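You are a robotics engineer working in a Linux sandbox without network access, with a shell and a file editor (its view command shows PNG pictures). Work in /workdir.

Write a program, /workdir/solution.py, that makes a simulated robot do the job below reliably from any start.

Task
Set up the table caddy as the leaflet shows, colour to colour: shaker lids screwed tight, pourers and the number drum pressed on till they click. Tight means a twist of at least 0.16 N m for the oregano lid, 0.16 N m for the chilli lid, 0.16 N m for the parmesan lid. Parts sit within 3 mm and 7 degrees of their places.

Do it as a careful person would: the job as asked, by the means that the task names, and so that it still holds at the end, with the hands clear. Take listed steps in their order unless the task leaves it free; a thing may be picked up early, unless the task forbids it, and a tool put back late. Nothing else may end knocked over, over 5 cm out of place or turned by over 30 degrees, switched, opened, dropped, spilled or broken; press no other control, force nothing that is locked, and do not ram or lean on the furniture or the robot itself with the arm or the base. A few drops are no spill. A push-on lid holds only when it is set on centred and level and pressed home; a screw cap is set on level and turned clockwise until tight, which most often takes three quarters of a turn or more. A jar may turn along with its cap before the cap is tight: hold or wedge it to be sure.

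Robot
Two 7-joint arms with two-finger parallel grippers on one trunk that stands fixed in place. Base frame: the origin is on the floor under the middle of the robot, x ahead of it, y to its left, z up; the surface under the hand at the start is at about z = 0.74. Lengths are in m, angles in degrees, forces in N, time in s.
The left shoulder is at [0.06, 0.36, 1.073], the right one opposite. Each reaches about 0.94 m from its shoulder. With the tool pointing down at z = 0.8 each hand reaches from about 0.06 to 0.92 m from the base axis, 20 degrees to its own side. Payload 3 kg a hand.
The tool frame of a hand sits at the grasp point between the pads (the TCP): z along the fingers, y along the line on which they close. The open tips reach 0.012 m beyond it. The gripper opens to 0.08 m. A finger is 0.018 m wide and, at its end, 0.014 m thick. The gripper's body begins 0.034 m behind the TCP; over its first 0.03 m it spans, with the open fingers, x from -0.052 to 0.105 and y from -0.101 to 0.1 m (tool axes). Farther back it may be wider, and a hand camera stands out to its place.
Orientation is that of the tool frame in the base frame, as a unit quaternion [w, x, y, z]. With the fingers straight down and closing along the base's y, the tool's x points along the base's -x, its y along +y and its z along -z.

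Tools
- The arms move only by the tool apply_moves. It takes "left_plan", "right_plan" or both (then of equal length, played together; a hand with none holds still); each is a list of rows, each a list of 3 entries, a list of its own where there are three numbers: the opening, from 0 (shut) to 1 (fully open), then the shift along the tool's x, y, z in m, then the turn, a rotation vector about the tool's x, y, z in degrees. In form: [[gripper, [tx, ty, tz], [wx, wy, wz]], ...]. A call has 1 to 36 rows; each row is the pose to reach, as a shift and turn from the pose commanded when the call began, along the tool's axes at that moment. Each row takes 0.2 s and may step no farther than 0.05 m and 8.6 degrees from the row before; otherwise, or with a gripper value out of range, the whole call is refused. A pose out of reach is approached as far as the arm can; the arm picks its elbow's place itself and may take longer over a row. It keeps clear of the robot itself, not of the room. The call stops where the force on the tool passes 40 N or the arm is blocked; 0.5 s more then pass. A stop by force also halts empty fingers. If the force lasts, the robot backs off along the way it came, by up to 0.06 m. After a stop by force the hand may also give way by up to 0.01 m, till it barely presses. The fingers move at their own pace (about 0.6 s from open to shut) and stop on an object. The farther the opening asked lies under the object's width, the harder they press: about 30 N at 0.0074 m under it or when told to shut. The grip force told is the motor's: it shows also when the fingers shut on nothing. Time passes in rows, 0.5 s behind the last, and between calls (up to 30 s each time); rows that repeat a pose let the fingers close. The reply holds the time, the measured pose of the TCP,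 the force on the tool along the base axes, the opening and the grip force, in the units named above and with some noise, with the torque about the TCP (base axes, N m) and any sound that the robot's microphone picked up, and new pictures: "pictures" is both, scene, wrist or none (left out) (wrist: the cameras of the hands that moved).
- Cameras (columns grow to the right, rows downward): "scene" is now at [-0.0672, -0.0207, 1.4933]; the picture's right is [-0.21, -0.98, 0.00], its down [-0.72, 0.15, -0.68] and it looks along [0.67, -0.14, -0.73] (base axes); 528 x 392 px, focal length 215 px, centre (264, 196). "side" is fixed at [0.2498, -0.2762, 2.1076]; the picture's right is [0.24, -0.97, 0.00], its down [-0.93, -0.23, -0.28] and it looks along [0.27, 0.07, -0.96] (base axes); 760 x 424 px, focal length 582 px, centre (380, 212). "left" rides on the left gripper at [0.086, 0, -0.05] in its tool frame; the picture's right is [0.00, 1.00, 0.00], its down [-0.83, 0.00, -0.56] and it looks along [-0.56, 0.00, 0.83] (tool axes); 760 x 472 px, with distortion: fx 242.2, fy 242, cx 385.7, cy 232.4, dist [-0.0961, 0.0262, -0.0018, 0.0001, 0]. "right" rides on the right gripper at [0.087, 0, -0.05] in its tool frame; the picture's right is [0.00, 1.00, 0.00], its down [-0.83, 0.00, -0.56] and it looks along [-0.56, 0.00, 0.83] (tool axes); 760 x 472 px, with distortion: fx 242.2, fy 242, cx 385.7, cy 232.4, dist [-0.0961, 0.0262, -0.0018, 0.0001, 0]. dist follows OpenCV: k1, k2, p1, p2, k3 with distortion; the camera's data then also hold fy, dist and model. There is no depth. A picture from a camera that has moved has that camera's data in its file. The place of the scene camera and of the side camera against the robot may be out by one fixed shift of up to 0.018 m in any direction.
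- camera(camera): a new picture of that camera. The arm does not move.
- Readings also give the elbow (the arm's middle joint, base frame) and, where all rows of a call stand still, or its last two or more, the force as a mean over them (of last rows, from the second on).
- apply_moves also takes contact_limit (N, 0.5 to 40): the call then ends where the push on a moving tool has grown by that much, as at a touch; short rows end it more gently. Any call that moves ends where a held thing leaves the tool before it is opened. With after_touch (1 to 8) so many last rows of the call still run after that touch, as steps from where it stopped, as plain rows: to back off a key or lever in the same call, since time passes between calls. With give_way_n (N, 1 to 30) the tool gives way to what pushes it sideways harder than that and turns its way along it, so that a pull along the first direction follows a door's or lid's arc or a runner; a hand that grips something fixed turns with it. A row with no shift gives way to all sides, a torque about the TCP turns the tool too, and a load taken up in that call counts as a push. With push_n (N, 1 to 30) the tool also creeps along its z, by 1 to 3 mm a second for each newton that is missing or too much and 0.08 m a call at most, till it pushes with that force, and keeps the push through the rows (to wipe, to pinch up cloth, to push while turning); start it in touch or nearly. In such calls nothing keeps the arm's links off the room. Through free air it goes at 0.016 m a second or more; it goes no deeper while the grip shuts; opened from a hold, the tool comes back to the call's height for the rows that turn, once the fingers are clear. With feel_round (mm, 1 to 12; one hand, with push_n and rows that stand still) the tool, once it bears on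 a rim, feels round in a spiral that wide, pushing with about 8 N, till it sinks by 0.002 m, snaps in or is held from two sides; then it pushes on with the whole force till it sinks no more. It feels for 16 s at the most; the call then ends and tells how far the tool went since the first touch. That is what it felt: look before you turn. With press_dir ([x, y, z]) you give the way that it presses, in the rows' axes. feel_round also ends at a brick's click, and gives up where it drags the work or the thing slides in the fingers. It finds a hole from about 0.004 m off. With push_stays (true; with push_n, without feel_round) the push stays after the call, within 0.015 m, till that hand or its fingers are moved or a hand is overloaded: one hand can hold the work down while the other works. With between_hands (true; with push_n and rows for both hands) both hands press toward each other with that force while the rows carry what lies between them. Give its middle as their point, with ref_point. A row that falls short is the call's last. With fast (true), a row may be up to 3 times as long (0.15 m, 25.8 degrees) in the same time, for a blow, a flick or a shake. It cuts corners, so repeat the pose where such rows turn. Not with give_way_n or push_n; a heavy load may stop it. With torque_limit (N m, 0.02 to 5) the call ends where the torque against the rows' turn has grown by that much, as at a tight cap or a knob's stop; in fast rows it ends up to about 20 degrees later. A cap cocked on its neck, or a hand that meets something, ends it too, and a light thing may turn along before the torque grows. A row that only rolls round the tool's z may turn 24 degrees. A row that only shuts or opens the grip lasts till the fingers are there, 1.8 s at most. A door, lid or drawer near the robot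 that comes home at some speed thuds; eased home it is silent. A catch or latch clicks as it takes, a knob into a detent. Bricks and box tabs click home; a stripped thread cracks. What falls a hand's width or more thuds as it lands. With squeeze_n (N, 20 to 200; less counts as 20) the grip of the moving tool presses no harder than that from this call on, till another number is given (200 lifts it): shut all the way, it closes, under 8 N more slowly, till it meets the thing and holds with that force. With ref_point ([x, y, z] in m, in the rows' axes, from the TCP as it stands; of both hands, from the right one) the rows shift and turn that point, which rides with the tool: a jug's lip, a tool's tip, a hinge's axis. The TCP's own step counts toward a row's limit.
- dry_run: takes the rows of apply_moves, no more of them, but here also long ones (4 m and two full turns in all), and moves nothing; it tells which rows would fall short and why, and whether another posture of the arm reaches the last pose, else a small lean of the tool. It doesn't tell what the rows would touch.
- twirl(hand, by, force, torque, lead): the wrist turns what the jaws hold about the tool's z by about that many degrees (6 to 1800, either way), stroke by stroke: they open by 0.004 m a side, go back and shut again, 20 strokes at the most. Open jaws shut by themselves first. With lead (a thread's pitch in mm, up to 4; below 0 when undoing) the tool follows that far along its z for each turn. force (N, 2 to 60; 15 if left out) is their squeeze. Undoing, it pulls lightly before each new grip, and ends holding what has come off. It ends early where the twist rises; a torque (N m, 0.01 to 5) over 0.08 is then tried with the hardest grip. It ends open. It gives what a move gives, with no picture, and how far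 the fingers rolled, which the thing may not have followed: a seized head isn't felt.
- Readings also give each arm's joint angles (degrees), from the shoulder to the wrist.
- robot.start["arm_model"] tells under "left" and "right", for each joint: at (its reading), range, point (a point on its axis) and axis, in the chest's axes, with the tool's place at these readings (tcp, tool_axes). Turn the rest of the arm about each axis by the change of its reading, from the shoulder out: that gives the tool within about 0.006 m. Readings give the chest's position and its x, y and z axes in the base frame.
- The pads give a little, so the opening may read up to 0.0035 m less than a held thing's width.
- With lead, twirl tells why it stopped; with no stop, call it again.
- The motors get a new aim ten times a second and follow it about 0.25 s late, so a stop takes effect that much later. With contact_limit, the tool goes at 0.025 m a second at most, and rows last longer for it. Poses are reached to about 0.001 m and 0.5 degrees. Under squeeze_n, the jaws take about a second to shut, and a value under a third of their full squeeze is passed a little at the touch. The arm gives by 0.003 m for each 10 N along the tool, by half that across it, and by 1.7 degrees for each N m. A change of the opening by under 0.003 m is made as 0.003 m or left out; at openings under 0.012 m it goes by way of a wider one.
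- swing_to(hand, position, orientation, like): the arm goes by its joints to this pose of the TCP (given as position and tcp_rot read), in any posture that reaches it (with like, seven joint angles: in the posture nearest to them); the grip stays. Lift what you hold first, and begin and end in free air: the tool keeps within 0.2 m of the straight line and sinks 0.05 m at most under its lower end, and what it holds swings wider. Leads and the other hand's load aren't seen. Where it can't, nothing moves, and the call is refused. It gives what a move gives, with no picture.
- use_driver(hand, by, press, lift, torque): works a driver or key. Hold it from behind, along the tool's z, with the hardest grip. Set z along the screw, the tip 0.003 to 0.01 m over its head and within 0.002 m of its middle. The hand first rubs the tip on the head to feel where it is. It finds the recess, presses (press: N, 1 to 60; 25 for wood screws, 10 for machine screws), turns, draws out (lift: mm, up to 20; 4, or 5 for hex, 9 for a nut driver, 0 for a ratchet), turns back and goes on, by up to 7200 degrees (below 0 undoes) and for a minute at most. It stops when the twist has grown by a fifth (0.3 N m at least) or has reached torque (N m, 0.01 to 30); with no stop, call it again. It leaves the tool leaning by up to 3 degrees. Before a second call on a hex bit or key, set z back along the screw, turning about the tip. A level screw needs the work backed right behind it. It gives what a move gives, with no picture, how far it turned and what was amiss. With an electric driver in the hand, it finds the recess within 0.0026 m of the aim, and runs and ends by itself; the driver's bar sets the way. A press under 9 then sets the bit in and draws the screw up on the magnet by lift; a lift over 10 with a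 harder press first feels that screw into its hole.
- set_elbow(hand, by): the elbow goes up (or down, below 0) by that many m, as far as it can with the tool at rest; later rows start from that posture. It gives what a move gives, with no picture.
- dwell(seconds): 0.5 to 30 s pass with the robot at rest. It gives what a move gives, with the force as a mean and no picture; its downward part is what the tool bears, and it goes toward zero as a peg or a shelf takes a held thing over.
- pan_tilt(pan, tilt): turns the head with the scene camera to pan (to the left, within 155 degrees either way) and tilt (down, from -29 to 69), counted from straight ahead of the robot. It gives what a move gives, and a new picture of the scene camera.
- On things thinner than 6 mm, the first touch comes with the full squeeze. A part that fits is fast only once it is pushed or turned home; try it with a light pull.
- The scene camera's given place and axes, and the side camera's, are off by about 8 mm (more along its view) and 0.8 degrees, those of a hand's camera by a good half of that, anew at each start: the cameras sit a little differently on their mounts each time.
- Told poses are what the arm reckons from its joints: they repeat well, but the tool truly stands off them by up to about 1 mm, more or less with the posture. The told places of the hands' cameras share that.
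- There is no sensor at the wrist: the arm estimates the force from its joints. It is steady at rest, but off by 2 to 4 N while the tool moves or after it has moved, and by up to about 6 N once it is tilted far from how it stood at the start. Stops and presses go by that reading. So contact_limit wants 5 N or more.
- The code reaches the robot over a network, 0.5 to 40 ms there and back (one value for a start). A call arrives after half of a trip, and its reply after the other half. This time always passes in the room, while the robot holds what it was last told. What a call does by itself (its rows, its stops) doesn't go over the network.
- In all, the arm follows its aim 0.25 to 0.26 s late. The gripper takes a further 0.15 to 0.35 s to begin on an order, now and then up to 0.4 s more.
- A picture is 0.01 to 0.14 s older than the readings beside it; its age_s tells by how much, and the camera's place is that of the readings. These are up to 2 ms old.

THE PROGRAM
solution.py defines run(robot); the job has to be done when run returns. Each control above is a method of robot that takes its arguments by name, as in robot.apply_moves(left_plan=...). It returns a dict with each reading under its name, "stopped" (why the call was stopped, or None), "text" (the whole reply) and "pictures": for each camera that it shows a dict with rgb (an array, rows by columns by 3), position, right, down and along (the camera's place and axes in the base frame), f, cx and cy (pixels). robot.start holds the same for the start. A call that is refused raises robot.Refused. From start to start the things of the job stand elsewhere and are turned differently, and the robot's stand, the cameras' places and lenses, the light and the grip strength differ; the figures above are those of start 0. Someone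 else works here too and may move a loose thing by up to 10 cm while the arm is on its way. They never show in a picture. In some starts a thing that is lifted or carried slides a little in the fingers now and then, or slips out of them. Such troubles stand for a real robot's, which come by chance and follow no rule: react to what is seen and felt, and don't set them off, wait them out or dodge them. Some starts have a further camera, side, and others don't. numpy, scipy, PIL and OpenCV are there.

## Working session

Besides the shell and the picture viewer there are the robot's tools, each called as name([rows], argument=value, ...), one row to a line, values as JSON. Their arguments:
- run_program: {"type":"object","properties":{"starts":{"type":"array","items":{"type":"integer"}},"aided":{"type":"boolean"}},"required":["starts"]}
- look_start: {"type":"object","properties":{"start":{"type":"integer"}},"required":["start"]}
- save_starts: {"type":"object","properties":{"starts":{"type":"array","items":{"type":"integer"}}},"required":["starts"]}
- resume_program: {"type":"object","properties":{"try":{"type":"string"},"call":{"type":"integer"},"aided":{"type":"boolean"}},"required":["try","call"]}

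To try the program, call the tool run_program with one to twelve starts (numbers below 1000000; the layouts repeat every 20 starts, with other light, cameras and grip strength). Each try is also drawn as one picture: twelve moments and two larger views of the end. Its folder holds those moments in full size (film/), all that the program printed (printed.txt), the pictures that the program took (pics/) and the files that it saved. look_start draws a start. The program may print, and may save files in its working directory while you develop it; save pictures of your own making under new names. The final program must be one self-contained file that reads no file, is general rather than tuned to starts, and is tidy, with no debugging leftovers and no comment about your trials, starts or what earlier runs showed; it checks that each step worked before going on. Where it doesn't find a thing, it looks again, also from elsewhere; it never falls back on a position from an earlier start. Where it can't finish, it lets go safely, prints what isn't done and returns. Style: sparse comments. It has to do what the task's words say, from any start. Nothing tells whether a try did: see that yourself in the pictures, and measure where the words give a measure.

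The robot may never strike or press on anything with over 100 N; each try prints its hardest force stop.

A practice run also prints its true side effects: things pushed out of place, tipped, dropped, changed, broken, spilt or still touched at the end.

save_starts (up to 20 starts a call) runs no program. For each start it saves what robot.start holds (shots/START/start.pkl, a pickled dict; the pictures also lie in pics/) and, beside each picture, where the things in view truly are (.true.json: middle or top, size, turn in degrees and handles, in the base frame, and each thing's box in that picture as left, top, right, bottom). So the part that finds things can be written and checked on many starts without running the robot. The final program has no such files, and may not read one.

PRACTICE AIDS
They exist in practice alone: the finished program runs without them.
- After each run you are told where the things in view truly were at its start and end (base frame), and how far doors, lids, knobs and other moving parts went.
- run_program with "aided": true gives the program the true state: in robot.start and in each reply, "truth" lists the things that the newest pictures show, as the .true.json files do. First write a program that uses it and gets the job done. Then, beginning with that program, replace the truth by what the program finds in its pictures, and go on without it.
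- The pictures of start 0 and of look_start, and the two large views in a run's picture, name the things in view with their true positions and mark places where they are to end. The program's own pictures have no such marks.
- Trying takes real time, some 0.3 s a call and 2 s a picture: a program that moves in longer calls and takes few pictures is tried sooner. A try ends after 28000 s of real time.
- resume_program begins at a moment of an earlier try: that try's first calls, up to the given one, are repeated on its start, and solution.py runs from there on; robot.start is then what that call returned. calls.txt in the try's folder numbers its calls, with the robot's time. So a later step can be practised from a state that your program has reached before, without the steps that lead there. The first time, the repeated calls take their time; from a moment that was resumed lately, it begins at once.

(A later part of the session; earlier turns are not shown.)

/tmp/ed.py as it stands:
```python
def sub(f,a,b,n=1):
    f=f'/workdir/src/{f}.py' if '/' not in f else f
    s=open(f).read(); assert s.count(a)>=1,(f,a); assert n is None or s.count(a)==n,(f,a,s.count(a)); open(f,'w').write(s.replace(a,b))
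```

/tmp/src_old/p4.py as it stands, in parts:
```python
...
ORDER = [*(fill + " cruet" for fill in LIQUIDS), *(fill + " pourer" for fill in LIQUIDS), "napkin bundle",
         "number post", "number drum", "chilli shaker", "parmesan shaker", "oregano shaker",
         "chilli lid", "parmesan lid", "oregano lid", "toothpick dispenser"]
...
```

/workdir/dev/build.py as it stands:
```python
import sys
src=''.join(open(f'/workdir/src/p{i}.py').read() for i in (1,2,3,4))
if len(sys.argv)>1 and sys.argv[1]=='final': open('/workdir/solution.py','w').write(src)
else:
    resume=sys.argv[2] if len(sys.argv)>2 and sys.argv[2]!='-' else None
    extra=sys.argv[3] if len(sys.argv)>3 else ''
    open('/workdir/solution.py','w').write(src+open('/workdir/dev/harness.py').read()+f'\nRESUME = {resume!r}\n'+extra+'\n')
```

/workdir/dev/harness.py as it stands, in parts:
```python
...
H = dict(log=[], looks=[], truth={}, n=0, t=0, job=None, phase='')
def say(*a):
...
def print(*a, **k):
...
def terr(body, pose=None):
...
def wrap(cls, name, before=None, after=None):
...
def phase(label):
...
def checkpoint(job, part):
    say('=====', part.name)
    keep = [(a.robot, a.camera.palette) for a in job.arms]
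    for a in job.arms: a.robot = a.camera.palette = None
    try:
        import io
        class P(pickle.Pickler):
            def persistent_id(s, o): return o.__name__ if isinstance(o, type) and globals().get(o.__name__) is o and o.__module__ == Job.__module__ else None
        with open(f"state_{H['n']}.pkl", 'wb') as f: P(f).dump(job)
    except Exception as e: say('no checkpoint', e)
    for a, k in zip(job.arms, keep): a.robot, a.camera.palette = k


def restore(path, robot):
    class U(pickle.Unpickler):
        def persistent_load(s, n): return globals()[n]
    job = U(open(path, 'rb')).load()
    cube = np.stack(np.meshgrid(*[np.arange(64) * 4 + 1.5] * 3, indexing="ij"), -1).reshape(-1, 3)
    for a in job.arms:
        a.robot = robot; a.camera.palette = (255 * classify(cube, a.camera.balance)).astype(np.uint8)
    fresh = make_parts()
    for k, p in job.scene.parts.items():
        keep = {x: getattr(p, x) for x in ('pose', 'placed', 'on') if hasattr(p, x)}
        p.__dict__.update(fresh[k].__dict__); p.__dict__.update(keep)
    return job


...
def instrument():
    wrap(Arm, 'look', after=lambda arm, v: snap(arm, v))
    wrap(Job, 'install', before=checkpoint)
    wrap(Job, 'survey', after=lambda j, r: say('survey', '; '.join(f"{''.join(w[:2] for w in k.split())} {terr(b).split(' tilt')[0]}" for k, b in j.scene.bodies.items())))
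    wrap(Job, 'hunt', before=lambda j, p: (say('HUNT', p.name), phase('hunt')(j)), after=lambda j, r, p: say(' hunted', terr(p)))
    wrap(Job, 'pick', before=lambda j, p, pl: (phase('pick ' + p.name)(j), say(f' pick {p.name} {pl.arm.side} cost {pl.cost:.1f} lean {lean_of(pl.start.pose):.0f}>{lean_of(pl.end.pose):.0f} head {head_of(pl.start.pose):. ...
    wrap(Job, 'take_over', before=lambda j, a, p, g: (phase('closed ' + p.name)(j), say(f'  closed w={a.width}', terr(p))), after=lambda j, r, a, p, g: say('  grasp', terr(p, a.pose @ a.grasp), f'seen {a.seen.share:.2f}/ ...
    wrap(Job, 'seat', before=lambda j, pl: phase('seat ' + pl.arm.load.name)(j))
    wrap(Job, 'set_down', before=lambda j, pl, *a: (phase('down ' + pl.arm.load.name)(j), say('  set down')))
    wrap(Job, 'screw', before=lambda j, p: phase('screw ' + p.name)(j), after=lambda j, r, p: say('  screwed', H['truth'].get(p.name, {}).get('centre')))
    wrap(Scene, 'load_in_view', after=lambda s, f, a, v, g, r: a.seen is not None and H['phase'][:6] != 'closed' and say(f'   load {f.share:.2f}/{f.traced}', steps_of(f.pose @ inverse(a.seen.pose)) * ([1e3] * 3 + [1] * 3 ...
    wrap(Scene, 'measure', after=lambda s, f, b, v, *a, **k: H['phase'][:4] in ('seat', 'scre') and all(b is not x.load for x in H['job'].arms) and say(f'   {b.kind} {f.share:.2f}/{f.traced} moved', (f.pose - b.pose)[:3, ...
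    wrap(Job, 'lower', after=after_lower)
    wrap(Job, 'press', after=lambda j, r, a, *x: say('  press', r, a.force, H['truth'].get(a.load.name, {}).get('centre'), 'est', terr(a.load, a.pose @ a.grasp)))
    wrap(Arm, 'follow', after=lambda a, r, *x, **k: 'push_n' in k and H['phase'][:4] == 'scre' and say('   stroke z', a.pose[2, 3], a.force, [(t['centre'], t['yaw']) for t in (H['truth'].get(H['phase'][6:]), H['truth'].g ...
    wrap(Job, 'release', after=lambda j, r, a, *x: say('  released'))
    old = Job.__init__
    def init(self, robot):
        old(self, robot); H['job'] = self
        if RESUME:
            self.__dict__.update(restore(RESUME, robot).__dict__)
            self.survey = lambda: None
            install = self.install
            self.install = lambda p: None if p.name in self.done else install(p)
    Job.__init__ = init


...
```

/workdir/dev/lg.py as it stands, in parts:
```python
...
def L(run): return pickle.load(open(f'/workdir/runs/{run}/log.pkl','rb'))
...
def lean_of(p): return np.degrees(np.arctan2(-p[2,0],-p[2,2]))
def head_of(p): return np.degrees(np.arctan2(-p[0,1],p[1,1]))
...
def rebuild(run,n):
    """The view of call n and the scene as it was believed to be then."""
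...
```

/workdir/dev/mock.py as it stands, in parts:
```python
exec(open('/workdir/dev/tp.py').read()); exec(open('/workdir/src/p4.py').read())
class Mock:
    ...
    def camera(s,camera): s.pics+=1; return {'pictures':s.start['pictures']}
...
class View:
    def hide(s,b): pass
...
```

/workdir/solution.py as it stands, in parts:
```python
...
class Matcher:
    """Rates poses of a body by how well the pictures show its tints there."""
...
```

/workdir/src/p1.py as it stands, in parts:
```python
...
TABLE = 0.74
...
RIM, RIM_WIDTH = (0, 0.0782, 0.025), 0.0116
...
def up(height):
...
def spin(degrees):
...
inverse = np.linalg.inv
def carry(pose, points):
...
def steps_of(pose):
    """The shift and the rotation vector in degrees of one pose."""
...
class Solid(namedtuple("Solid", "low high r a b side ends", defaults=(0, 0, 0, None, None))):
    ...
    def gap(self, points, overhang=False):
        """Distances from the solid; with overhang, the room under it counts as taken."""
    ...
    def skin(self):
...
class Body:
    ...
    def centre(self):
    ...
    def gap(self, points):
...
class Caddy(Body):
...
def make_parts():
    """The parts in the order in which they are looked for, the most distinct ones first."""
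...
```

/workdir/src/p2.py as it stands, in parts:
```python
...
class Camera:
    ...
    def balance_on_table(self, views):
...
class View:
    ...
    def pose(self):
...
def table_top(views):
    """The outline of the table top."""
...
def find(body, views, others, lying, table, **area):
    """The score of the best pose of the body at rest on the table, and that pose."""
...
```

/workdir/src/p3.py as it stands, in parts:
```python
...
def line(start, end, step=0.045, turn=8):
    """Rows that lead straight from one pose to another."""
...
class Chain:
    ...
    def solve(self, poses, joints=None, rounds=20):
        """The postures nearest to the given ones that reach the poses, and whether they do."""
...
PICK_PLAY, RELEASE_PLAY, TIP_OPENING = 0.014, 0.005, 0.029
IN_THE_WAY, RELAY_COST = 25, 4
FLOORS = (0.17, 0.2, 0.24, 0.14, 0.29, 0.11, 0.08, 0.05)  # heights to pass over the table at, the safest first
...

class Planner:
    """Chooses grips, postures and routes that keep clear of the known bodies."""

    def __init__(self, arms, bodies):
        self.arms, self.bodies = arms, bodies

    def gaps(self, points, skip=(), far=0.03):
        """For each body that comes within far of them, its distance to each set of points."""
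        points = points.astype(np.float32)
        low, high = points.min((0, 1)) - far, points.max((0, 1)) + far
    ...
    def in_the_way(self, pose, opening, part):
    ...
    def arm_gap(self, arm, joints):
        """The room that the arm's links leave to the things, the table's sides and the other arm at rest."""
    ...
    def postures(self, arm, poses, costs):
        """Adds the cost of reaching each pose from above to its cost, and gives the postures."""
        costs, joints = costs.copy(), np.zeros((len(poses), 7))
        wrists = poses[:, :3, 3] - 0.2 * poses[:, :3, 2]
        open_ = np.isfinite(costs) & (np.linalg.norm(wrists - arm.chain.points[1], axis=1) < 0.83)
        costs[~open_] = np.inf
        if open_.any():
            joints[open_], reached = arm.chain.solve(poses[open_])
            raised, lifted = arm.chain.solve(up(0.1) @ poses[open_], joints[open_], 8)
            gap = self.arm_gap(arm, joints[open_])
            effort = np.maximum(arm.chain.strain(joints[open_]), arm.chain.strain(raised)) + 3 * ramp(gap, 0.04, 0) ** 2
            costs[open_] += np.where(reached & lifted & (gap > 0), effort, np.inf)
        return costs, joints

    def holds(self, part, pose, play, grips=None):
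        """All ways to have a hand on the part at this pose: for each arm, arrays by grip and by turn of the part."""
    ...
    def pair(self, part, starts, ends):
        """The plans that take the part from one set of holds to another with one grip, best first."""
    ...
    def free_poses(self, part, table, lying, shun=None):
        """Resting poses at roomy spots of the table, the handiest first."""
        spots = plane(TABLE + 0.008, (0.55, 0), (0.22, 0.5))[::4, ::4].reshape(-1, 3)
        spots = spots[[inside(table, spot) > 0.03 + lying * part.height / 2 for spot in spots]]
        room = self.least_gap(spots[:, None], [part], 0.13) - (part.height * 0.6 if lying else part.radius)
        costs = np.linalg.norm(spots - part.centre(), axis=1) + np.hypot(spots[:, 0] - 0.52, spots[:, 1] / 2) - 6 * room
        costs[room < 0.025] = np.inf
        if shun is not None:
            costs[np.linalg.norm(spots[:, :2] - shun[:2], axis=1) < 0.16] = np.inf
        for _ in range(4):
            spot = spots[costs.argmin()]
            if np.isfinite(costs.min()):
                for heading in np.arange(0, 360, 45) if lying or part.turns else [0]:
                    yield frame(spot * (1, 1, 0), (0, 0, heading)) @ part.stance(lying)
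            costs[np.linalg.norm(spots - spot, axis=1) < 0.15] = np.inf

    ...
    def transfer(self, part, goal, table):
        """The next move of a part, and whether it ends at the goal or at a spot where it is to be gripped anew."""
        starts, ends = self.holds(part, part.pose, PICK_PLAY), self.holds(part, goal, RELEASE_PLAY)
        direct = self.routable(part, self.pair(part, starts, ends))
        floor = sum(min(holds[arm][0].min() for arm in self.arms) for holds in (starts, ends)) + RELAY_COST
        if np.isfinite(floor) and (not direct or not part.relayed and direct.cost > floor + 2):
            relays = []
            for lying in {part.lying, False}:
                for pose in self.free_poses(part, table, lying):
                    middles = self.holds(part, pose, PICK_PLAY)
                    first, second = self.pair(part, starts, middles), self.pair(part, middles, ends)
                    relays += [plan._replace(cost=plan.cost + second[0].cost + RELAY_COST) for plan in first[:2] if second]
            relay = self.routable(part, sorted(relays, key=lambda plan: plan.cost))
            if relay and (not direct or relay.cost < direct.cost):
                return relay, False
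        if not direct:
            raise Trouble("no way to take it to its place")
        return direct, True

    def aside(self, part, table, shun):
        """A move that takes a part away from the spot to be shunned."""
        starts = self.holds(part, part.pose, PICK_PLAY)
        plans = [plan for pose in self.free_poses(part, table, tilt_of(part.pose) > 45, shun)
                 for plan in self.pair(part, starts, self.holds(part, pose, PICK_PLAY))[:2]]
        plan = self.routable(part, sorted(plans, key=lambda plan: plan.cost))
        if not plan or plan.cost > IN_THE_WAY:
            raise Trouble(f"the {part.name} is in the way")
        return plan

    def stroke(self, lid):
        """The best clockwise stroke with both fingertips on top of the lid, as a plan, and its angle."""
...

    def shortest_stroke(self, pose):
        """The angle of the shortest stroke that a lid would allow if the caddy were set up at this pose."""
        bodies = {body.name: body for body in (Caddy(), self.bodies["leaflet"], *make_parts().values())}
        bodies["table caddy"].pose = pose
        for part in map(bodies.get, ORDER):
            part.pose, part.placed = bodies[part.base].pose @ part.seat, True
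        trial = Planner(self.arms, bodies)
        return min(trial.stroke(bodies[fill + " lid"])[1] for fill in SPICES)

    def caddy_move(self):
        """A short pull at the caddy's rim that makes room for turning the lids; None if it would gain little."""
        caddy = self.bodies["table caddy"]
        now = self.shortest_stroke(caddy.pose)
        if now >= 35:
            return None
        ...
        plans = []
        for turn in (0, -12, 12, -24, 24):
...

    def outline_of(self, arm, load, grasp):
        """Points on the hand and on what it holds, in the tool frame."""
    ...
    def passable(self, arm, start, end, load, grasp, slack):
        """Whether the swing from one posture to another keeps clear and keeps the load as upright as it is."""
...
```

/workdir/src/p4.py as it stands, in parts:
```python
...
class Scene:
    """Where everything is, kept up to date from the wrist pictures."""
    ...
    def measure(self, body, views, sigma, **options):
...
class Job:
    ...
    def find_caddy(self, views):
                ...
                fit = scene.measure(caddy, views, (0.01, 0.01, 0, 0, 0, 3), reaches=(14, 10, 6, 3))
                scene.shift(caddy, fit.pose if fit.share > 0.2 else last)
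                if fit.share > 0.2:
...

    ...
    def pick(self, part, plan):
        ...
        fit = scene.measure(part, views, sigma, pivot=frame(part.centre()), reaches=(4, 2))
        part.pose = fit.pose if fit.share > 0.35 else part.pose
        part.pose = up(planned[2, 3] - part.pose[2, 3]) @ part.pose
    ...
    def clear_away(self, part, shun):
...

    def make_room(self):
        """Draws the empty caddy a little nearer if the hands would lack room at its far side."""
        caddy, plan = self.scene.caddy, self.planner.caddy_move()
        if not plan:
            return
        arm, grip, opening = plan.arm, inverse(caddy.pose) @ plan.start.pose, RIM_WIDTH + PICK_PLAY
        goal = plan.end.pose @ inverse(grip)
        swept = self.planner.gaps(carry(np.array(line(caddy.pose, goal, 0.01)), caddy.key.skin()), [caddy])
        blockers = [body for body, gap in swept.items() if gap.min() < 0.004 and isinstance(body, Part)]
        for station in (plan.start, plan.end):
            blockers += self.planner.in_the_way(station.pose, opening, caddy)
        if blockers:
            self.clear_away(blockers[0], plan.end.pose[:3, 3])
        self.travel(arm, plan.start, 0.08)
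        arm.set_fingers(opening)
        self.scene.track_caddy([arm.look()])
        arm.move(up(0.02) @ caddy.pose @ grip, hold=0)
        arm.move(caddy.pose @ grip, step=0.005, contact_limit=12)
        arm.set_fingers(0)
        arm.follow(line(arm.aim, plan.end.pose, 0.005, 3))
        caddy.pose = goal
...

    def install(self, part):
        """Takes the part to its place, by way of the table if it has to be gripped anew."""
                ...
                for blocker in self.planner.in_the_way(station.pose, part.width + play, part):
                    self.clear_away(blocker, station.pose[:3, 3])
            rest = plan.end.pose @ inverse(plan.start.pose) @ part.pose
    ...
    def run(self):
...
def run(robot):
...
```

```bash
cd /workdir && cat > /tmp/m2.py <<'E'
src=open('/workdir/dev/mock.py').read().split("if __name__")[0]; exec(src)
S=int(sys.argv[1])
M=Mock(pickle.load(open(f'/workdir/shots/{S}/start.pkl','rb'))); M.cur=None; M.picks=0
j=M.job=Job(M)
import traceback
oldt=Planner.transfer
def transfer(P,part,goal,table):
    try: r=oldt(P,part,goal,table)
    except Trouble:
        st,en=P.holds(part,part.pose,PICK_PLAY),P.holds(part,goal,RELEASE_PLAY)
        print(part.name,part.centre(),part.pose[:2,2],'caddy',steps_of(P.bodies['table caddy'].pose),[(a.side,st[a][0].min(),en[a][0].min()) for a in P.arms],len(P.pair(part,st,en)))
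        for a in P.arms: print(a.side,'start',st[a][0].min(1).round(),'\n   end',en[a][0].min(1).round())
        print({k:b.centre()[:2].round(2).tolist() for k,b in P.bodies.items() if not b.placed})
        raise SystemExit
    if len(sys.argv)>2: print(part.name,r[1],round(r[0].cost,1),r[0].arm.side,r[0].start.pose[:3,3],r[0].end.pose[:3,3])
    return r
Planner.transfer=transfer
oldr=Job.travel
def travel(j,arm,end,above=.06):
    try: oldr(j,arm,end,above)
    except Trouble:
        print('travel fail',arm.side,arm.load and arm.load.name,arm.pose[:3,3],round(lean_of(arm.pose)),round(head_of(arm.pose)),np.degrees(arm.joints).round(),'->',end.pose[:3,3],round(lean_of(end.pose)),round(head_of(end.pose)),np.degrees(end.joints).round(),above)
        traceback.print_stack(limit=3)
        pickle.dump((arm.side,arm.pose,arm.joints,tuple(end),above),open('/tmp/fail.pkl','wb'))
        ends=np.array([arm.pose,end.pose]); P=j.planner
        lowest=carry(ends,P.outline_of(arm,arm.load,arm.grasp))[...,2].min(1)-TABLE
        for fl in FLOORS:
            lifts=np.maximum(fl-lowest,(0,above)); q,ok=arm.chain.solve(up(lifts)@ends,np.array([arm.joints,end.joints]))
            print(fl,lifts,ok,[P.passable(arm,x,x,arm.load,arm.grasp,.007) for x in q],P.arm_gap(arm,q))
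        raise SystemExit
Job.travel=travel
j.run()
E
python3 /tmp/m2.py 11; python3 /tmp/m2.py 16;  python3 /tmp/m2.py 8 v 2>&1| cut -c1-250; python3 /tmp/m2.py 13 v 2>&1 | cut -c1-250
```

```text
  caddy moved [ -0.044   0.     -0.      0.     -0.    -12.   ]
number post [0.506 0.105 0.75 ] [-0.326 -0.946] caddy [ 0.657  0.047  0.74   0.    -0.    73.   ] [('right', np.float64(inf), np.float64(0.0)), ('left', np.float64(inf), np.float64(0.0))] 0
right start [inf inf inf inf inf inf inf inf inf inf inf inf inf inf inf inf inf inf inf inf inf inf inf inf inf inf inf inf inf inf inf inf inf inf inf inf inf inf inf inf inf inf inf inf inf inf inf inf inf
 inf inf inf inf inf inf inf inf inf inf inf inf inf] 
   end [ 0.  0.  0.  0.  0.  1. inf inf inf inf inf inf inf inf inf inf inf inf inf inf inf inf inf inf inf inf inf inf inf inf inf inf inf inf inf inf inf inf inf inf inf inf inf inf inf inf inf inf inf
 inf inf inf inf inf inf inf inf inf inf inf inf inf]
left start [inf inf inf inf inf inf inf inf inf inf inf inf inf inf inf inf inf inf inf inf inf inf inf inf inf inf inf inf inf inf inf inf inf inf inf inf inf inf inf inf inf inf inf inf inf inf inf inf inf
 inf inf inf inf inf inf inf inf inf inf inf inf inf] 
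   end [ 0.  0.  0.  0.  0.  0. inf inf inf inf inf inf inf inf inf inf inf inf inf inf inf inf inf inf inf inf inf inf inf inf inf inf inf inf inf inf inf inf inf inf inf inf inf inf inf inf inf inf inf
 inf inf inf inf inf inf inf inf inf inf inf inf inf]
{'table caddy': [0.66, 0.05], 'leaflet': [1.04, -0.02], 'oregano lid': [0.86, -0.06], 'chilli lid': [0.76, -0.16], 'parmesan lid': [0.51, -0.02], 'oregano shaker': [0.65, 0.39], 'chilli shaker': [0.46, 0.3], 'parmesan shaker': [0.78, 0.4], 'number post': [0.51, 0.1], 'number drum': [0.56, 0.3], 'toothpick dispenser': [0.57, -0.11]}
  caddy moved [ -0.044  -0.     -0.     -0.      0.    -24.   ]
number post [ 0.56  -0.007  0.75 ] [-0.515 -0.857] caddy [ 0.673 -0.052  0.74  -0.     0.    63.   ] [('right', np.float64(inf), np.float64(0.0)), ('left', np.float64(inf), np.float64(0.0))] 0
right start [inf inf inf inf inf inf inf inf inf inf inf inf inf inf inf inf inf inf inf inf inf inf inf inf inf inf inf inf inf inf inf inf inf inf inf inf inf inf inf inf inf inf inf inf inf inf inf inf inf
 inf inf inf inf inf inf inf inf inf inf inf inf inf] 
   end [ 0.  0.  0.  0.  0.  0. inf inf inf inf inf inf inf inf inf inf inf inf inf inf inf inf inf inf inf inf inf inf inf inf inf inf inf inf  0. inf inf inf inf inf inf inf inf inf  0. inf inf inf inf
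 inf inf inf inf  1. inf inf inf inf inf inf inf inf]
left start [inf inf inf inf inf inf inf inf inf inf inf inf inf inf inf inf inf inf inf inf inf inf inf inf inf inf inf inf inf inf inf inf inf inf inf inf inf inf inf inf inf inf inf inf inf inf inf inf inf
 inf inf inf inf inf inf inf inf inf inf inf inf inf] 
   end [ 1.  0.  0.  0.  1.  3. inf inf inf inf inf inf inf inf inf inf inf inf inf inf inf inf inf inf inf inf inf inf inf inf inf inf inf inf inf inf inf inf inf inf inf inf inf inf inf inf inf inf inf
 inf inf inf inf inf inf inf inf inf inf inf inf inf]
{'table caddy': [0.67, -0.05], 'leaflet': [1.02, 0.03], 'oregano lid': [0.49, -0.2], 'chilli lid': [0.62, -0.46], 'parmesan lid': [0.52, 0.21], 'oregano shaker': [0.61, 0.21], 'chilli shaker': [0.72, 0.24], 'parmesan shaker': [0.61, 0.13], 'number post': [0.56, -0.01], 'number drum': [0.63, 0.35], 'toothpick dispenser': [0.78, -0.33]}
  File "<string>", line 54, in pick
  File "<string>", line 273, in pick
  File "/tmp/m2.py", line 23, in travel
    traceback.print_stack(limit=3)
oil cruet True 0.6 right [0.575 0.179 0.863] [0.598 0.048 0.871]
vinegar cruet True 0.6 left [0.694 0.019 0.863] [ 0.598 -0.148  0.871]
oil pourer True 2.4 right [0.466 0.144 0.757] [0.599 0.046 0.876]
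vinegar pourer True 32.4 left [ 0.548 -0.23   0.757] [ 0.599 -0.147  0.876]
vinegar pourer True 6.5 left [ 0.548 -0.23   0.757] [ 0.599 -0.147  0.876]
napkin bundle True 7.4 right [ 0.446 -0.38   0.815] [ 0.606 -0.074  0.823]
number post True 4.6 left [ 0.39  -0.051  0.757] [ 0.549 -0.05   0.866]
number drum True 1.0 left [0.586 0.263 0.766] [ 0.556 -0.05   0.904]
oregano shaker True 0.6 right [0.334 0.264 0.808] [0.502 0.048 0.816]
travel fail right None [ 0.3  -0.48  1.12] 0 0 [-27. -55.   0. 156.   0.  79. -27.] -> [0.334 0.264 0.808] 10 30 [ 69.  41.  -2. 102.  -9.  29.  45.] 0.07799999999999992
0.17 [0.    0.115] [ True  True] [np.True_, np.False_] [ 0.06  -0.023]
0.2 [0.    0.145] [ True  True] [np.True_, np.False_] [ 0.06  -0.034]
0.24 [0.    0.185] [ True  True] [np.True_, np.False_] [ 0.06 -0.04]
0.14 [0.    0.085] [ True  True] [np.True_, np.False_] [ 0.06  -0.006]
0.29 [0.    0.235] [ True  True] [np.True_, np.False_] [ 0.06  -0.045]
0.11 [0.    0.078] [ True  True] [np.True_, np.False_] [ 0.06  -0.002]
0.08 [0.    0.078] [ True  True] [np.True_, np.False_] [ 0.06  -0.002]
0.05 [0.    0.078] [ True  True] [np.True_, np.False_] [ 0.06  -0.002]
  File "<string>", line 54, in pick
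  File "<string>", line 273, in pick
  File "/tmp/m2.py", line 23, in travel
    traceback.print_stack(limit=3)
oil cruet True 0.6 right [0.578 0.208 0.863] [ 0.703 -0.035  0.871]
vinegar cruet True 1.2 left [ 0.354 -0.31   0.863] [ 0.515 -0.093  0.871]
travel fail left None [0.3  0.48 1.12] 0 0 [-27. -55.   0. 156.  -0.  79. -27.] -> [ 0.354 -0.31   0.863] 30 -66 [ 66.  39.  -0. 106.  -0.   5.   1.] 0.07700000000000003
0.17 [0.    0.077] [ True  True] [np.True_, np.False_] [ 0.06 -0.  ]
0.2 [0.    0.092] [ True  True] [np.True_, np.False_] [ 0.06  -0.007]
0.24 [0.    0.132] [ True  True] [np.True_, np.False_] [ 0.06  -0.024]
0.14 [0.    0.077] [ True  True] [np.True_, np.False_] [ 0.06 -0.  ]
0.29 [0.    0.182] [ True  True] [np.True_, np.False_] [ 0.06  -0.048]
0.11 [0.    0.077] [ True  True] [np.True_, np.False_] [ 0.06 -0.  ]
0.08 [0.    0.077] [ True  True] [np.True_, np.False_] [ 0.06 -0.  ]
0.05 [0.    0.077] [ True  True] [np.True_, np.False_] [ 0.06 -0.  ]
```

```bash
cd /workdir && python3 - <<'E'
exec(open('/tmp/ed.py').read())
sub('p3','''            gap = self.arm_gap(arm, joints[open_])
''','''            gap = np.minimum(self.arm_gap(arm, joints[open_]), self.arm_gap(arm, raised))
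''')
sub('p4','''        swept = self.planner.gaps(carry(np.array(line(caddy.pose, goal, 0.01)), caddy.key.skin()), [caddy])
        blockers = [body for body, gap in swept.items() if gap.min() < 0.004 and isinstance(body, Part)]
''','''        swept = self.planner.gaps(carry(np.array(line(caddy.pose, goal, 0.01)), caddy.key.skin()), [caddy], 0.05)
        blockers = [body for body, gap in swept.items() if gap.min() < min(0.035, gap[0]) and isinstance(body, Part)]
''')
E
(timeout 550 python3 dev/mock.py 11 16 8 13 12 0 1 2 3 4 2>&1 | uniq | cut -c1-200 | head -40 > /tmp/a.txt) & timeout 550 python3 dev/mock.py 5 6 7 9 10 14 15 17 18 19 2>&1 | uniq | cut -c1-200 | head -40; wait; cat /tmp/a.txt
```

```text
5 missing [] 490s calls 315 pics 73 picks 14 worst (0.00430000014603138, 'parmesan shaker', 'chilli shaker') cpu 14
6 missing [] 497s calls 317 pics 73 picks 14 worst (0.006500000134110451, 'napkin bundle', 'vinegar pourer') cpu 10
7 missing [] 479s calls 311 pics 73 picks 14 worst (0.006500000134110451, 'napkin bundle', 'vinegar pourer') cpu 12
9 missing [] 508s calls 330 pics 77 picks 15 worst (0.006500000134110451, 'napkin bundle', 'vinegar pourer') cpu 10
10 missing [] 485s calls 315 pics 77 picks 15 worst (0.0024999999441206455, 'napkin bundle', 'vinegar pourer') cpu 11
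14 missing [] 493s calls 316 pics 73 picks 14 worst (0.0044999998062849045, 'parmesan shaker', 'chilli shaker') cpu 10
15 missing [] 520s calls 334 pics 77 picks 15 worst (0.0044999998062849045, 'parmesan shaker', 'chilli shaker') cpu 14
17 missing [] 499s calls 321 pics 73 picks 14 worst (0.0024999999441206455, 'napkin bundle', 'vinegar pourer') cpu 10
18 missing [] 510s calls 325 pics 77 picks 15 worst (0.006599999964237213, 'napkin bundle', 'oil pourer') cpu 15
19 missing [] 487s calls 312 pics 73 picks 14 worst (0.006500000134110451, 'napkin bundle', 'oil pourer') cpu 11
11 missing ['chilli shaker', 'chilli lid'] 1273s calls 932 pics 238 picks 56 worst (0.004699999932199717, 'parmesan lid', 'vinegar pourer') cpu 202
  caddy moved [ -0.044  -0.     -0.      0.     -0.    -24.   ]
16 missing [] 642s calls 425 pics 99 picks 20 worst (0.0024999999441206455, 'parmesan shaker', 'chilli shaker') cpu 49
8 missing [] 534s calls 346 pics 77 picks 15 worst (0.0, 'vinegar pourer', 'table caddy') cpu 12
13 missing [] 498s calls 322 pics 77 picks 15 worst (0.006500000134110451, 'napkin bundle', 'oil pourer') cpu 13
12 missing [] 497s calls 320 pics 73 picks 14 worst (0.0024999999441206455, 'parmesan shaker', 'chilli shaker') cpu 11
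0 missing [] 491s calls 310 pics 73 picks 14 worst (0.006599999964237213, 'napkin bundle', 'oil pourer') cpu 9
1 missing [] 514s calls 329 pics 77 picks 15 worst (0.006300000008195639, 'chilli lid', 'oregano lid') cpu 11
2 missing [] 495s calls 323 pics 77 picks 15 worst (0.006599999964237213, 'napkin bundle', 'oil pourer') cpu 13
3 missing [] 477s calls 310 pics 73 picks 14 worst (0.0024999999441206455, 'napkin bundle', 'vinegar pourer') cpu 9
4 missing [] 491s calls 316 pics 73 picks 14 worst (0.00430000014603138, 'oil pourer', 'parmesan shaker') cpu 11
```

```bash
cd /workdir && cat > /tmp/v5.py <<'E'
exec(open('/workdir/dev/lg.py').read())
for run in sys.argv[1:]:
    looks=[k for k in L(run)['looks'] if k['phase']==''][:3]
    views=[rebuild(run,k['n'])[0] for k in looks]; cam=views[0].camera; cam.mount=cam.told_mount.copy()
    for v in views: v.camera=cam; v.hide([])
    cam.balance_on_table(views); sc=Scene(); sc.table=table_top(views); c=sc.caddy
    s,c.pose=find(c,views,[],False,sc.table); fit=sc.measure(c,views,(0.01, 0.01, 0, 0, 0, 3), reaches=(14, 10, 6, 3))
    T=looks[-1]['truth']['table caddy']
    c.pose=c.pose@spin(180); bad=sc.measure(c,views,(0.01, 0.01, 0, 0, 0, 3), reaches=(14, 10, 6, 3))
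    print(run,round(s,2),fit[1:],(fit.pose[:2,3]-T['centre'][:2])*1e3,steps_of(fit.pose)[5].round(),T['yaw'],'flipped',round(bad.share,2))
E
python3 /tmp/v5.py 014_start0 014_start13 014_start17 014_start4 014_start7 015_start2 015_start9
```

```text
014_start0 0.66 (1634, 870, 0.5324357405140759) [-6.575  0.953] -99.0 -99.0 flipped 0.27
014_start13 0.82 (1567, 1384, 0.8832163369495852) [-2.502  2.445] -163.0 -163.0 flipped 0.35
014_start17 0.61 (1564, 802, 0.5127877237851662) [4.469 5.389] -89.0 -89.0 flipped 0.25
014_start4 0.83 (1519, 1355, 0.892034233048058) [-2.332  0.242] 93.0 93.0 flipped 0.37
014_start7 0.62 (1486, 786, 0.5289367429340511) [-1.912 -4.719] -90.0 -90.0 flipped 0.26
015_start2 0.63 (1482, 741, 0.5) [-4.021 -1.795] 111.0 111.0 flipped 0.26
015_start9 0.62 (1346, 808, 0.600297176820208) [ 4.553 -3.861] -177.0 -178.0 flipped 0.29
```

```bash
cd /workdir && python3 - <<'E'
exec(open('/tmp/ed.py').read())
sub('p3','''            costs[np.linalg.norm(spots[:, :2] - shun[:2], axis=1) < 0.16] = np.inf
''','''            costs[np.linalg.norm(spots[:, None, :2] - shun[:, :2], axis=2).min(1) < 0.15] = np.inf
''')
sub('p3','away from the spot to be shunned','away from the points to be shunned')
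sub('p4','self.clear_away(blockers[0], plan.end.pose[:3, 3])','self.clear_away(blockers[0], carry(goal, caddy.key.skin()))')
sub('p4','self.clear_away(blocker, station.pose[:3, 3])','self.clear_away(blocker, station.pose[None, :3, 3])')
sub('p4','fit.share > 0.2','fit.share > 0.3',2)
E
cat >> /tmp/m2.py <<'E'
E
sed -i 's/^j.run()$/oldc2=Job.clear_away\ndef ca(j,p,shun): print("  aside",p.name,p.centre()); oldc2(j,p,shun)\nJob.clear_away=ca\nj.run()/' /tmp/m2.py; python3 /tmp/m2.py 11 v 2>&1 | cut -c1-200 | head -60 > /tmp/a.txt & python3 /tmp/m2.py 16 v 2>&1 | cut -c1-200 | head -40; wait; cat /tmp/a.txt
```

```text
  aside oregano lid [ 0.541 -0.139  0.748]
  aside parmesan shaker [0.612 0.132 0.778]
  aside vinegar pourer [ 0.732 -0.256  0.755]
  aside number post [ 0.56  -0.007  0.75 ]
  caddy moved [ -0.044  -0.     -0.      0.     -0.    -24.   ]
oil cruet True 0.6 left [0.765 0.168 0.863] [ 0.586 -0.118  0.871]
vinegar cruet True 0.8 right [ 0.865 -0.235  0.863] [0.675 0.057 0.871]
oil pourer True 2.7 left [0.787 0.256 0.757] [ 0.587 -0.116  0.876]
vinegar pourer True 2.4 right [ 0.75  -0.462  0.757] [0.676 0.055 0.876]
napkin bundle True 7.5 right [ 0.608 -0.349  0.815] [ 0.612 -0.048  0.823]
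number post False 6.4 left [0.75  0.42  0.757] [0.75  0.447 0.825]
number post True 1.5 left [0.75  0.44  0.858] [ 0.668 -0.049  0.866]
number drum True 0.9 left [0.629 0.346 0.766] [ 0.668 -0.049  0.904]
oregano shaker True 0.8 right [0.61  0.207 0.808] [ 0.671 -0.161  0.816]
chilli shaker False 6.5 left [0.717 0.244 0.808] [0.49  0.    0.808]
chilli shaker True 2.6 right [0.49  0.    0.808] [ 0.701 -0.103  0.816]
parmesan shaker True 5.3 right [0.59  0.28  0.808] [ 0.731 -0.044  0.816]
oregano lid True 0.3 right [0.49  0.12  0.755] [ 0.671 -0.161  0.832]
chilli lid True 1.7 right [ 0.615 -0.463  0.757] [ 0.701 -0.103  0.834]
parmesan lid True 3.7 right [0.515 0.209 0.757] [ 0.731 -0.044  0.834]
toothpick dispenser True 5.1 right [ 0.782 -0.327  0.794] [0.76  0.014 0.802]
  aside parmesan lid [ 0.508 -0.024  0.748]
  aside toothpick dispenser [ 0.569 -0.107  0.776]
  caddy moved [ -0.044   0.     -0.      0.     -0.    -12.   ]
oil cruet True 0.9 left [0.863 0.11  0.863] [ 0.582 -0.033  0.871]
vinegar cruet True 0.8 right [ 0.715 -0.28   0.863] [0.64  0.155 0.871]
oil pourer True 8.8 left [0.67  0.24  0.755] [ 0.582 -0.033  0.876]
vinegar pourer True 2.9 right [ 0.535 -0.357  0.756] [0.64  0.154 0.876]
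napkin bundle True 7.5 right [ 0.569 -0.23   0.815] [0.596 0.04  0.823]
number post [0.506 0.105 0.75 ] [-0.326 -0.946] caddy [ 0.657  0.047  0.74   0.    -0.    73.   ] [('right', np.float64(inf), np.float64(0.0)), ('left', np.float64(inf), np.float64(0.0))] 0
right start [inf inf inf inf inf inf inf inf inf inf inf inf inf inf inf inf inf inf inf inf inf inf inf inf inf inf inf inf inf inf inf inf inf inf inf inf inf inf inf inf inf inf inf inf inf inf inf
 inf inf inf inf inf inf inf inf inf inf inf inf inf] 
   end [ 0.  0.  0.  0.  0.  1. inf inf inf inf inf inf inf inf inf inf inf inf inf inf inf inf inf inf inf inf inf inf inf inf inf inf inf inf inf inf inf inf inf inf inf inf inf inf inf inf inf inf 
 inf inf inf inf inf inf inf inf inf inf inf inf inf]
left start [inf inf inf inf inf inf inf inf inf inf inf inf inf inf inf inf inf inf inf inf inf inf inf inf inf inf inf inf inf inf inf inf inf inf inf inf inf inf inf inf inf inf inf inf inf inf inf 
 inf inf inf inf inf inf inf inf inf inf inf inf inf] 
   end [ 0.  0.  0.  0.  0.  0. inf inf inf inf inf inf inf inf inf inf inf inf inf inf inf inf inf inf inf inf inf inf inf inf inf inf inf inf inf inf inf inf inf inf inf inf inf inf inf inf inf inf 
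 inf inf inf inf inf inf inf inf inf inf inf inf inf]
{'table caddy': [0.66, 0.05], 'leaflet': [1.04, -0.02], 'oregano lid': [0.86, -0.06], 'chilli lid': [0.76, -0.16], 'parmesan lid': [0.67, -0.44], 'oregano shaker': [0.65, 0.39], 'chilli shaker': [0.46
```

```bash
cd /workdir && python3 - <<'E'
exec(open('/tmp/ed.py').read())
s=open('src/p3.py').read(); a=s.index('    def shortest_stroke(self, pose):'); b=s.index('    def caddy_move(self):')
s=s[:a]+'''    def rehearse(self, pose):
        """Sets the caddy up in thought at this pose, giving the scene before each step and the part of that step."""
        bodies = {body.name: body for body in (Caddy(), self.bodies["leaflet"], *make_parts().values())}
        bodies["table caddy"].pose = pose
        for part in map(bodies.get, ORDER):
            yield Planner(self.arms, bodies), part
            part.pose, part.placed = bodies[part.base].pose @ part.seat, True

    def shortest_stroke(self, pose):
        """The angle of the shortest stroke that a lid would allow with the caddy at this pose."""
        return min(trial.stroke(part)[1] for trial, part in list(self.rehearse(pose)) if part.kind == "lid")

    def hemmed_in(self, pose):
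        """The loose parts that the filled caddy at this pose would keep the hands from."""
        hemmed = []
        for trial, double in self.rehearse(pose):
            part = self.bodies[double.name]
            if part.pose is not None and least_cost(trial.holds(double, part.pose, PICK_PLAY)) > 10:
                if np.isfinite(least_cost(self.holds(part, part.pose, PICK_PLAY))):
                    hemmed.append(part)
        return hemmed

'''+s[b:]
open('src/p3.py','w').write(s)
sub('p3','''        floor = sum(min(holds[arm][0].min() for arm in self.arms) for holds in (starts, ends)) + RELAY_COST
''','''        floor = least_cost(starts) + least_cost(ends) + RELAY_COST
''')
sub('p3','''class Planner:
''','''def least_cost(holds):
    return min(costs.min() for costs, _, _ in holds.values())


class Planner:
''')
s=open('src/p4.py').read(); a=s.index('    def make_room(self):'); b=s.index('        self.travel(arm, plan.start, 0.08)')
s=s[:a]+'''    def make_room(self):
        """Moves parts that would get hemmed in, and draws the caddy nearer if its far side lacks room."""
        caddy, planner = self.scene.caddy, self.planner
        plan = planner.caddy_move()
        goal, blockers = caddy.pose, []
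        if plan:
            goal = plan.end.pose @ inverse(plan.start.pose) @ caddy.pose
            swept = planner.gaps(carry(np.array(line(caddy.pose, goal, 0.01)), caddy.key.skin()), [caddy])
            blockers = [body for body, gap in swept.items() if gap.min() < 0.006 and isinstance(body, Part)]
            for station in (plan.start, plan.end):
                blockers += planner.in_the_way(station.pose, RIM_WIDTH + PICK_PLAY, caddy)
        for blocker in blockers or planner.hemmed_in(goal):
            self.clear_away(blocker, carry(goal, caddy.key.skin()))
        if plan:
            self.draw_caddy(plan, goal)

    def draw_caddy(self, plan, goal):
        arm, caddy, opening = plan.arm, self.scene.caddy, RIM_WIDTH + PICK_PLAY
        grip = inverse(caddy.pose) @ plan.start.pose
'''+s[b:]
open('src/p4.py','w').write(s)
E
(timeout 550 python3 dev/mock.py 11 16 8 13 12 0 1 2 3 4 2>&1 | uniq | cut -c1-200 | head -40 > /tmp/a.txt) & timeout 550 python3 dev/mock.py 5 6 7 9 10 14 15 17 18 19 2>&1 | uniq | cut -c1-200 | head -40; wait; cat /tmp/a.txt
```

```text
5 missing [] 490s calls 315 pics 73 picks 14 worst (0.00430000014603138, 'parmesan shaker', 'chilli shaker') cpu 16
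6 missing [] 497s calls 317 pics 73 picks 14 worst (0.006500000134110451, 'napkin bundle', 'vinegar pourer') cpu 14
7 missing [] 479s calls 311 pics 73 picks 14 worst (0.006500000134110451, 'napkin bundle', 'vinegar pourer') cpu 16
9 missing [] 508s calls 330 pics 77 picks 15 worst (0.006500000134110451, 'napkin bundle', 'vinegar pourer') cpu 13
10 missing [] 485s calls 315 pics 77 picks 15 worst (0.0024999999441206455, 'napkin bundle', 'vinegar pourer') cpu 12
14 missing [] 493s calls 316 pics 73 picks 14 worst (0.0044999998062849045, 'parmesan shaker', 'chilli shaker') cpu 11
15 missing [] 520s calls 334 pics 77 picks 15 worst (0.0044999998062849045, 'parmesan shaker', 'chilli shaker') cpu 17
17 missing [] 499s calls 321 pics 73 picks 14 worst (0.0024999999441206455, 'napkin bundle', 'vinegar pourer') cpu 12
18 missing [] 510s calls 325 pics 77 picks 15 worst (0.006599999964237213, 'napkin bundle', 'oil pourer') cpu 16
19 missing [] 487s calls 312 pics 73 picks 14 worst (0.006500000134110451, 'napkin bundle', 'oil pourer') cpu 12
  caddy moved [ -0.044   0.      0.     -0.      0.    -12.   ]
11 missing [] 554s calls 360 pics 83 picks 16 worst (0.00570000009611249, 'chilli lid', 'number drum') cpu 30
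  caddy moved [ -0.044  -0.     -0.     -0.     -0.    -24.   ]
16 missing [] 603s calls 396 pics 91 picks 18 worst (0.0024999999441206455, 'parmesan shaker', 'chilli shaker') cpu 41
8 missing [] 534s calls 346 pics 77 picks 15 worst (0.0, 'vinegar pourer', 'table caddy') cpu 15
13 missing [] 498s calls 322 pics 77 picks 15 worst (0.006500000134110451, 'napkin bundle', 'oil pourer') cpu 16
12 missing [] 497s calls 320 pics 73 picks 14 worst (0.0024999999441206455, 'parmesan shaker', 'chilli shaker') cpu 13
0 missing [] 491s calls 310 pics 73 picks 14 worst (0.006599999964237213, 'napkin bundle', 'oil pourer') cpu 11
1 missing [] 514s calls 329 pics 77 picks 15 worst (0.006300000008195639, 'chilli lid', 'oregano lid') cpu 13
2 missing [] 495s calls 323 pics 77 picks 15 worst (0.006599999964237213, 'napkin bundle', 'oil pourer') cpu 15
3 missing [] 477s calls 310 pics 73 picks 14 worst (0.0024999999441206455, 'napkin bundle', 'vinegar pourer') cpu 11
4 missing [] 491s calls 316 pics 73 picks 14 worst (0.00430000014603138, 'oil pourer', 'parmesan shaker') cpu 13
```

```bash
cd /workdir && python3 - <<'E'
exec(open('/tmp/ed.py').read())
h='dev/harness.py'
sub(h,"('pose', 'placed', 'on')","('pose', 'placed', 'relayed')")
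sub(h,"lambda j, pl, *a: (phase('down ' + pl.arm.load.name)(j)","lambda j, arm, *a: (phase('down ' + arm.load.name)(j)")
sub(h,"wrap(Job, 'press', after=lambda j, r, a, *x: say(","wrap(Job, 'press_home', after=lambda j, r, a, *x: a.load.kind in ('pourer', 'drum') and say(")
sub(h,"    wrap(Job, 'release', after=lambda j, r, a, *x: say('  released'))\n","""    wrap(Job, 'recover', before=lambda j: (say('RECOVER'), phase('recover')(j)))
    wrap(Job, 'make_room', before=phase('room'))
    wrap(Job, 'draw_caddy', after=lambda j, r, *a: say('drawn', terr(j.scene.caddy), H['truth'].get('table caddy')))
    wrap(Job, 'clear_away', before=lambda j, p, *a: say(' aside', p.name))
    oldsettle, oldconfirm = Matcher.settle, Scene.confirm
    def confirm(s, part, views, *a):
        rec = []; before = part.pose
        Matcher.settle = lambda m, p: (rec.append(oldsettle(m, p)), rec[-1])[1]
        try: ok = oldconfirm(s, part, views, *a)
        finally: Matcher.settle = oldsettle
        d = np.linalg.norm((part.pose - before)[:3, 3])
        if not a or not ok or d > .005: say('   confirm', part.name, ok, f'{rec[0][0]:.2f}/{max(r[0] for r in rec):.2f}' if rec else 'unseen', f'moved {d * 1e3:.0f}', terr(part))
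        return ok
    Scene.confirm = confirm
""")
sub(h,"self.survey = lambda: None","self.survey = self.make_room = lambda: None; self.robot = robot")
sub(h,"""    keep = [(a.robot, a.camera.palette) for a in job.arms]
""","""    keep = [(a.robot, a.camera.palette) for a in job.arms]; robot = job.robot; job.robot = None
    over = {k: job.__dict__.pop(k) for k in ('survey', 'make_room', 'install') if k in job.__dict__}
""")
sub(h,"""    for a, k in zip(job.arms, keep): a.robot, a.camera.palette = k
""","""    for a, k in zip(job.arms, keep): a.robot, a.camera.palette = k
    job.robot = robot; job.__dict__.update(over)
""")
sub(h,"""            install = self.install
            self.install = lambda p: None if p.name in self.done else install(p)
""","")
E
python3 dev/build.py dev - && python3 -c "import ast;ast.parse(open('/workdir/solution.py').read())"
```

```text
(no output)
```

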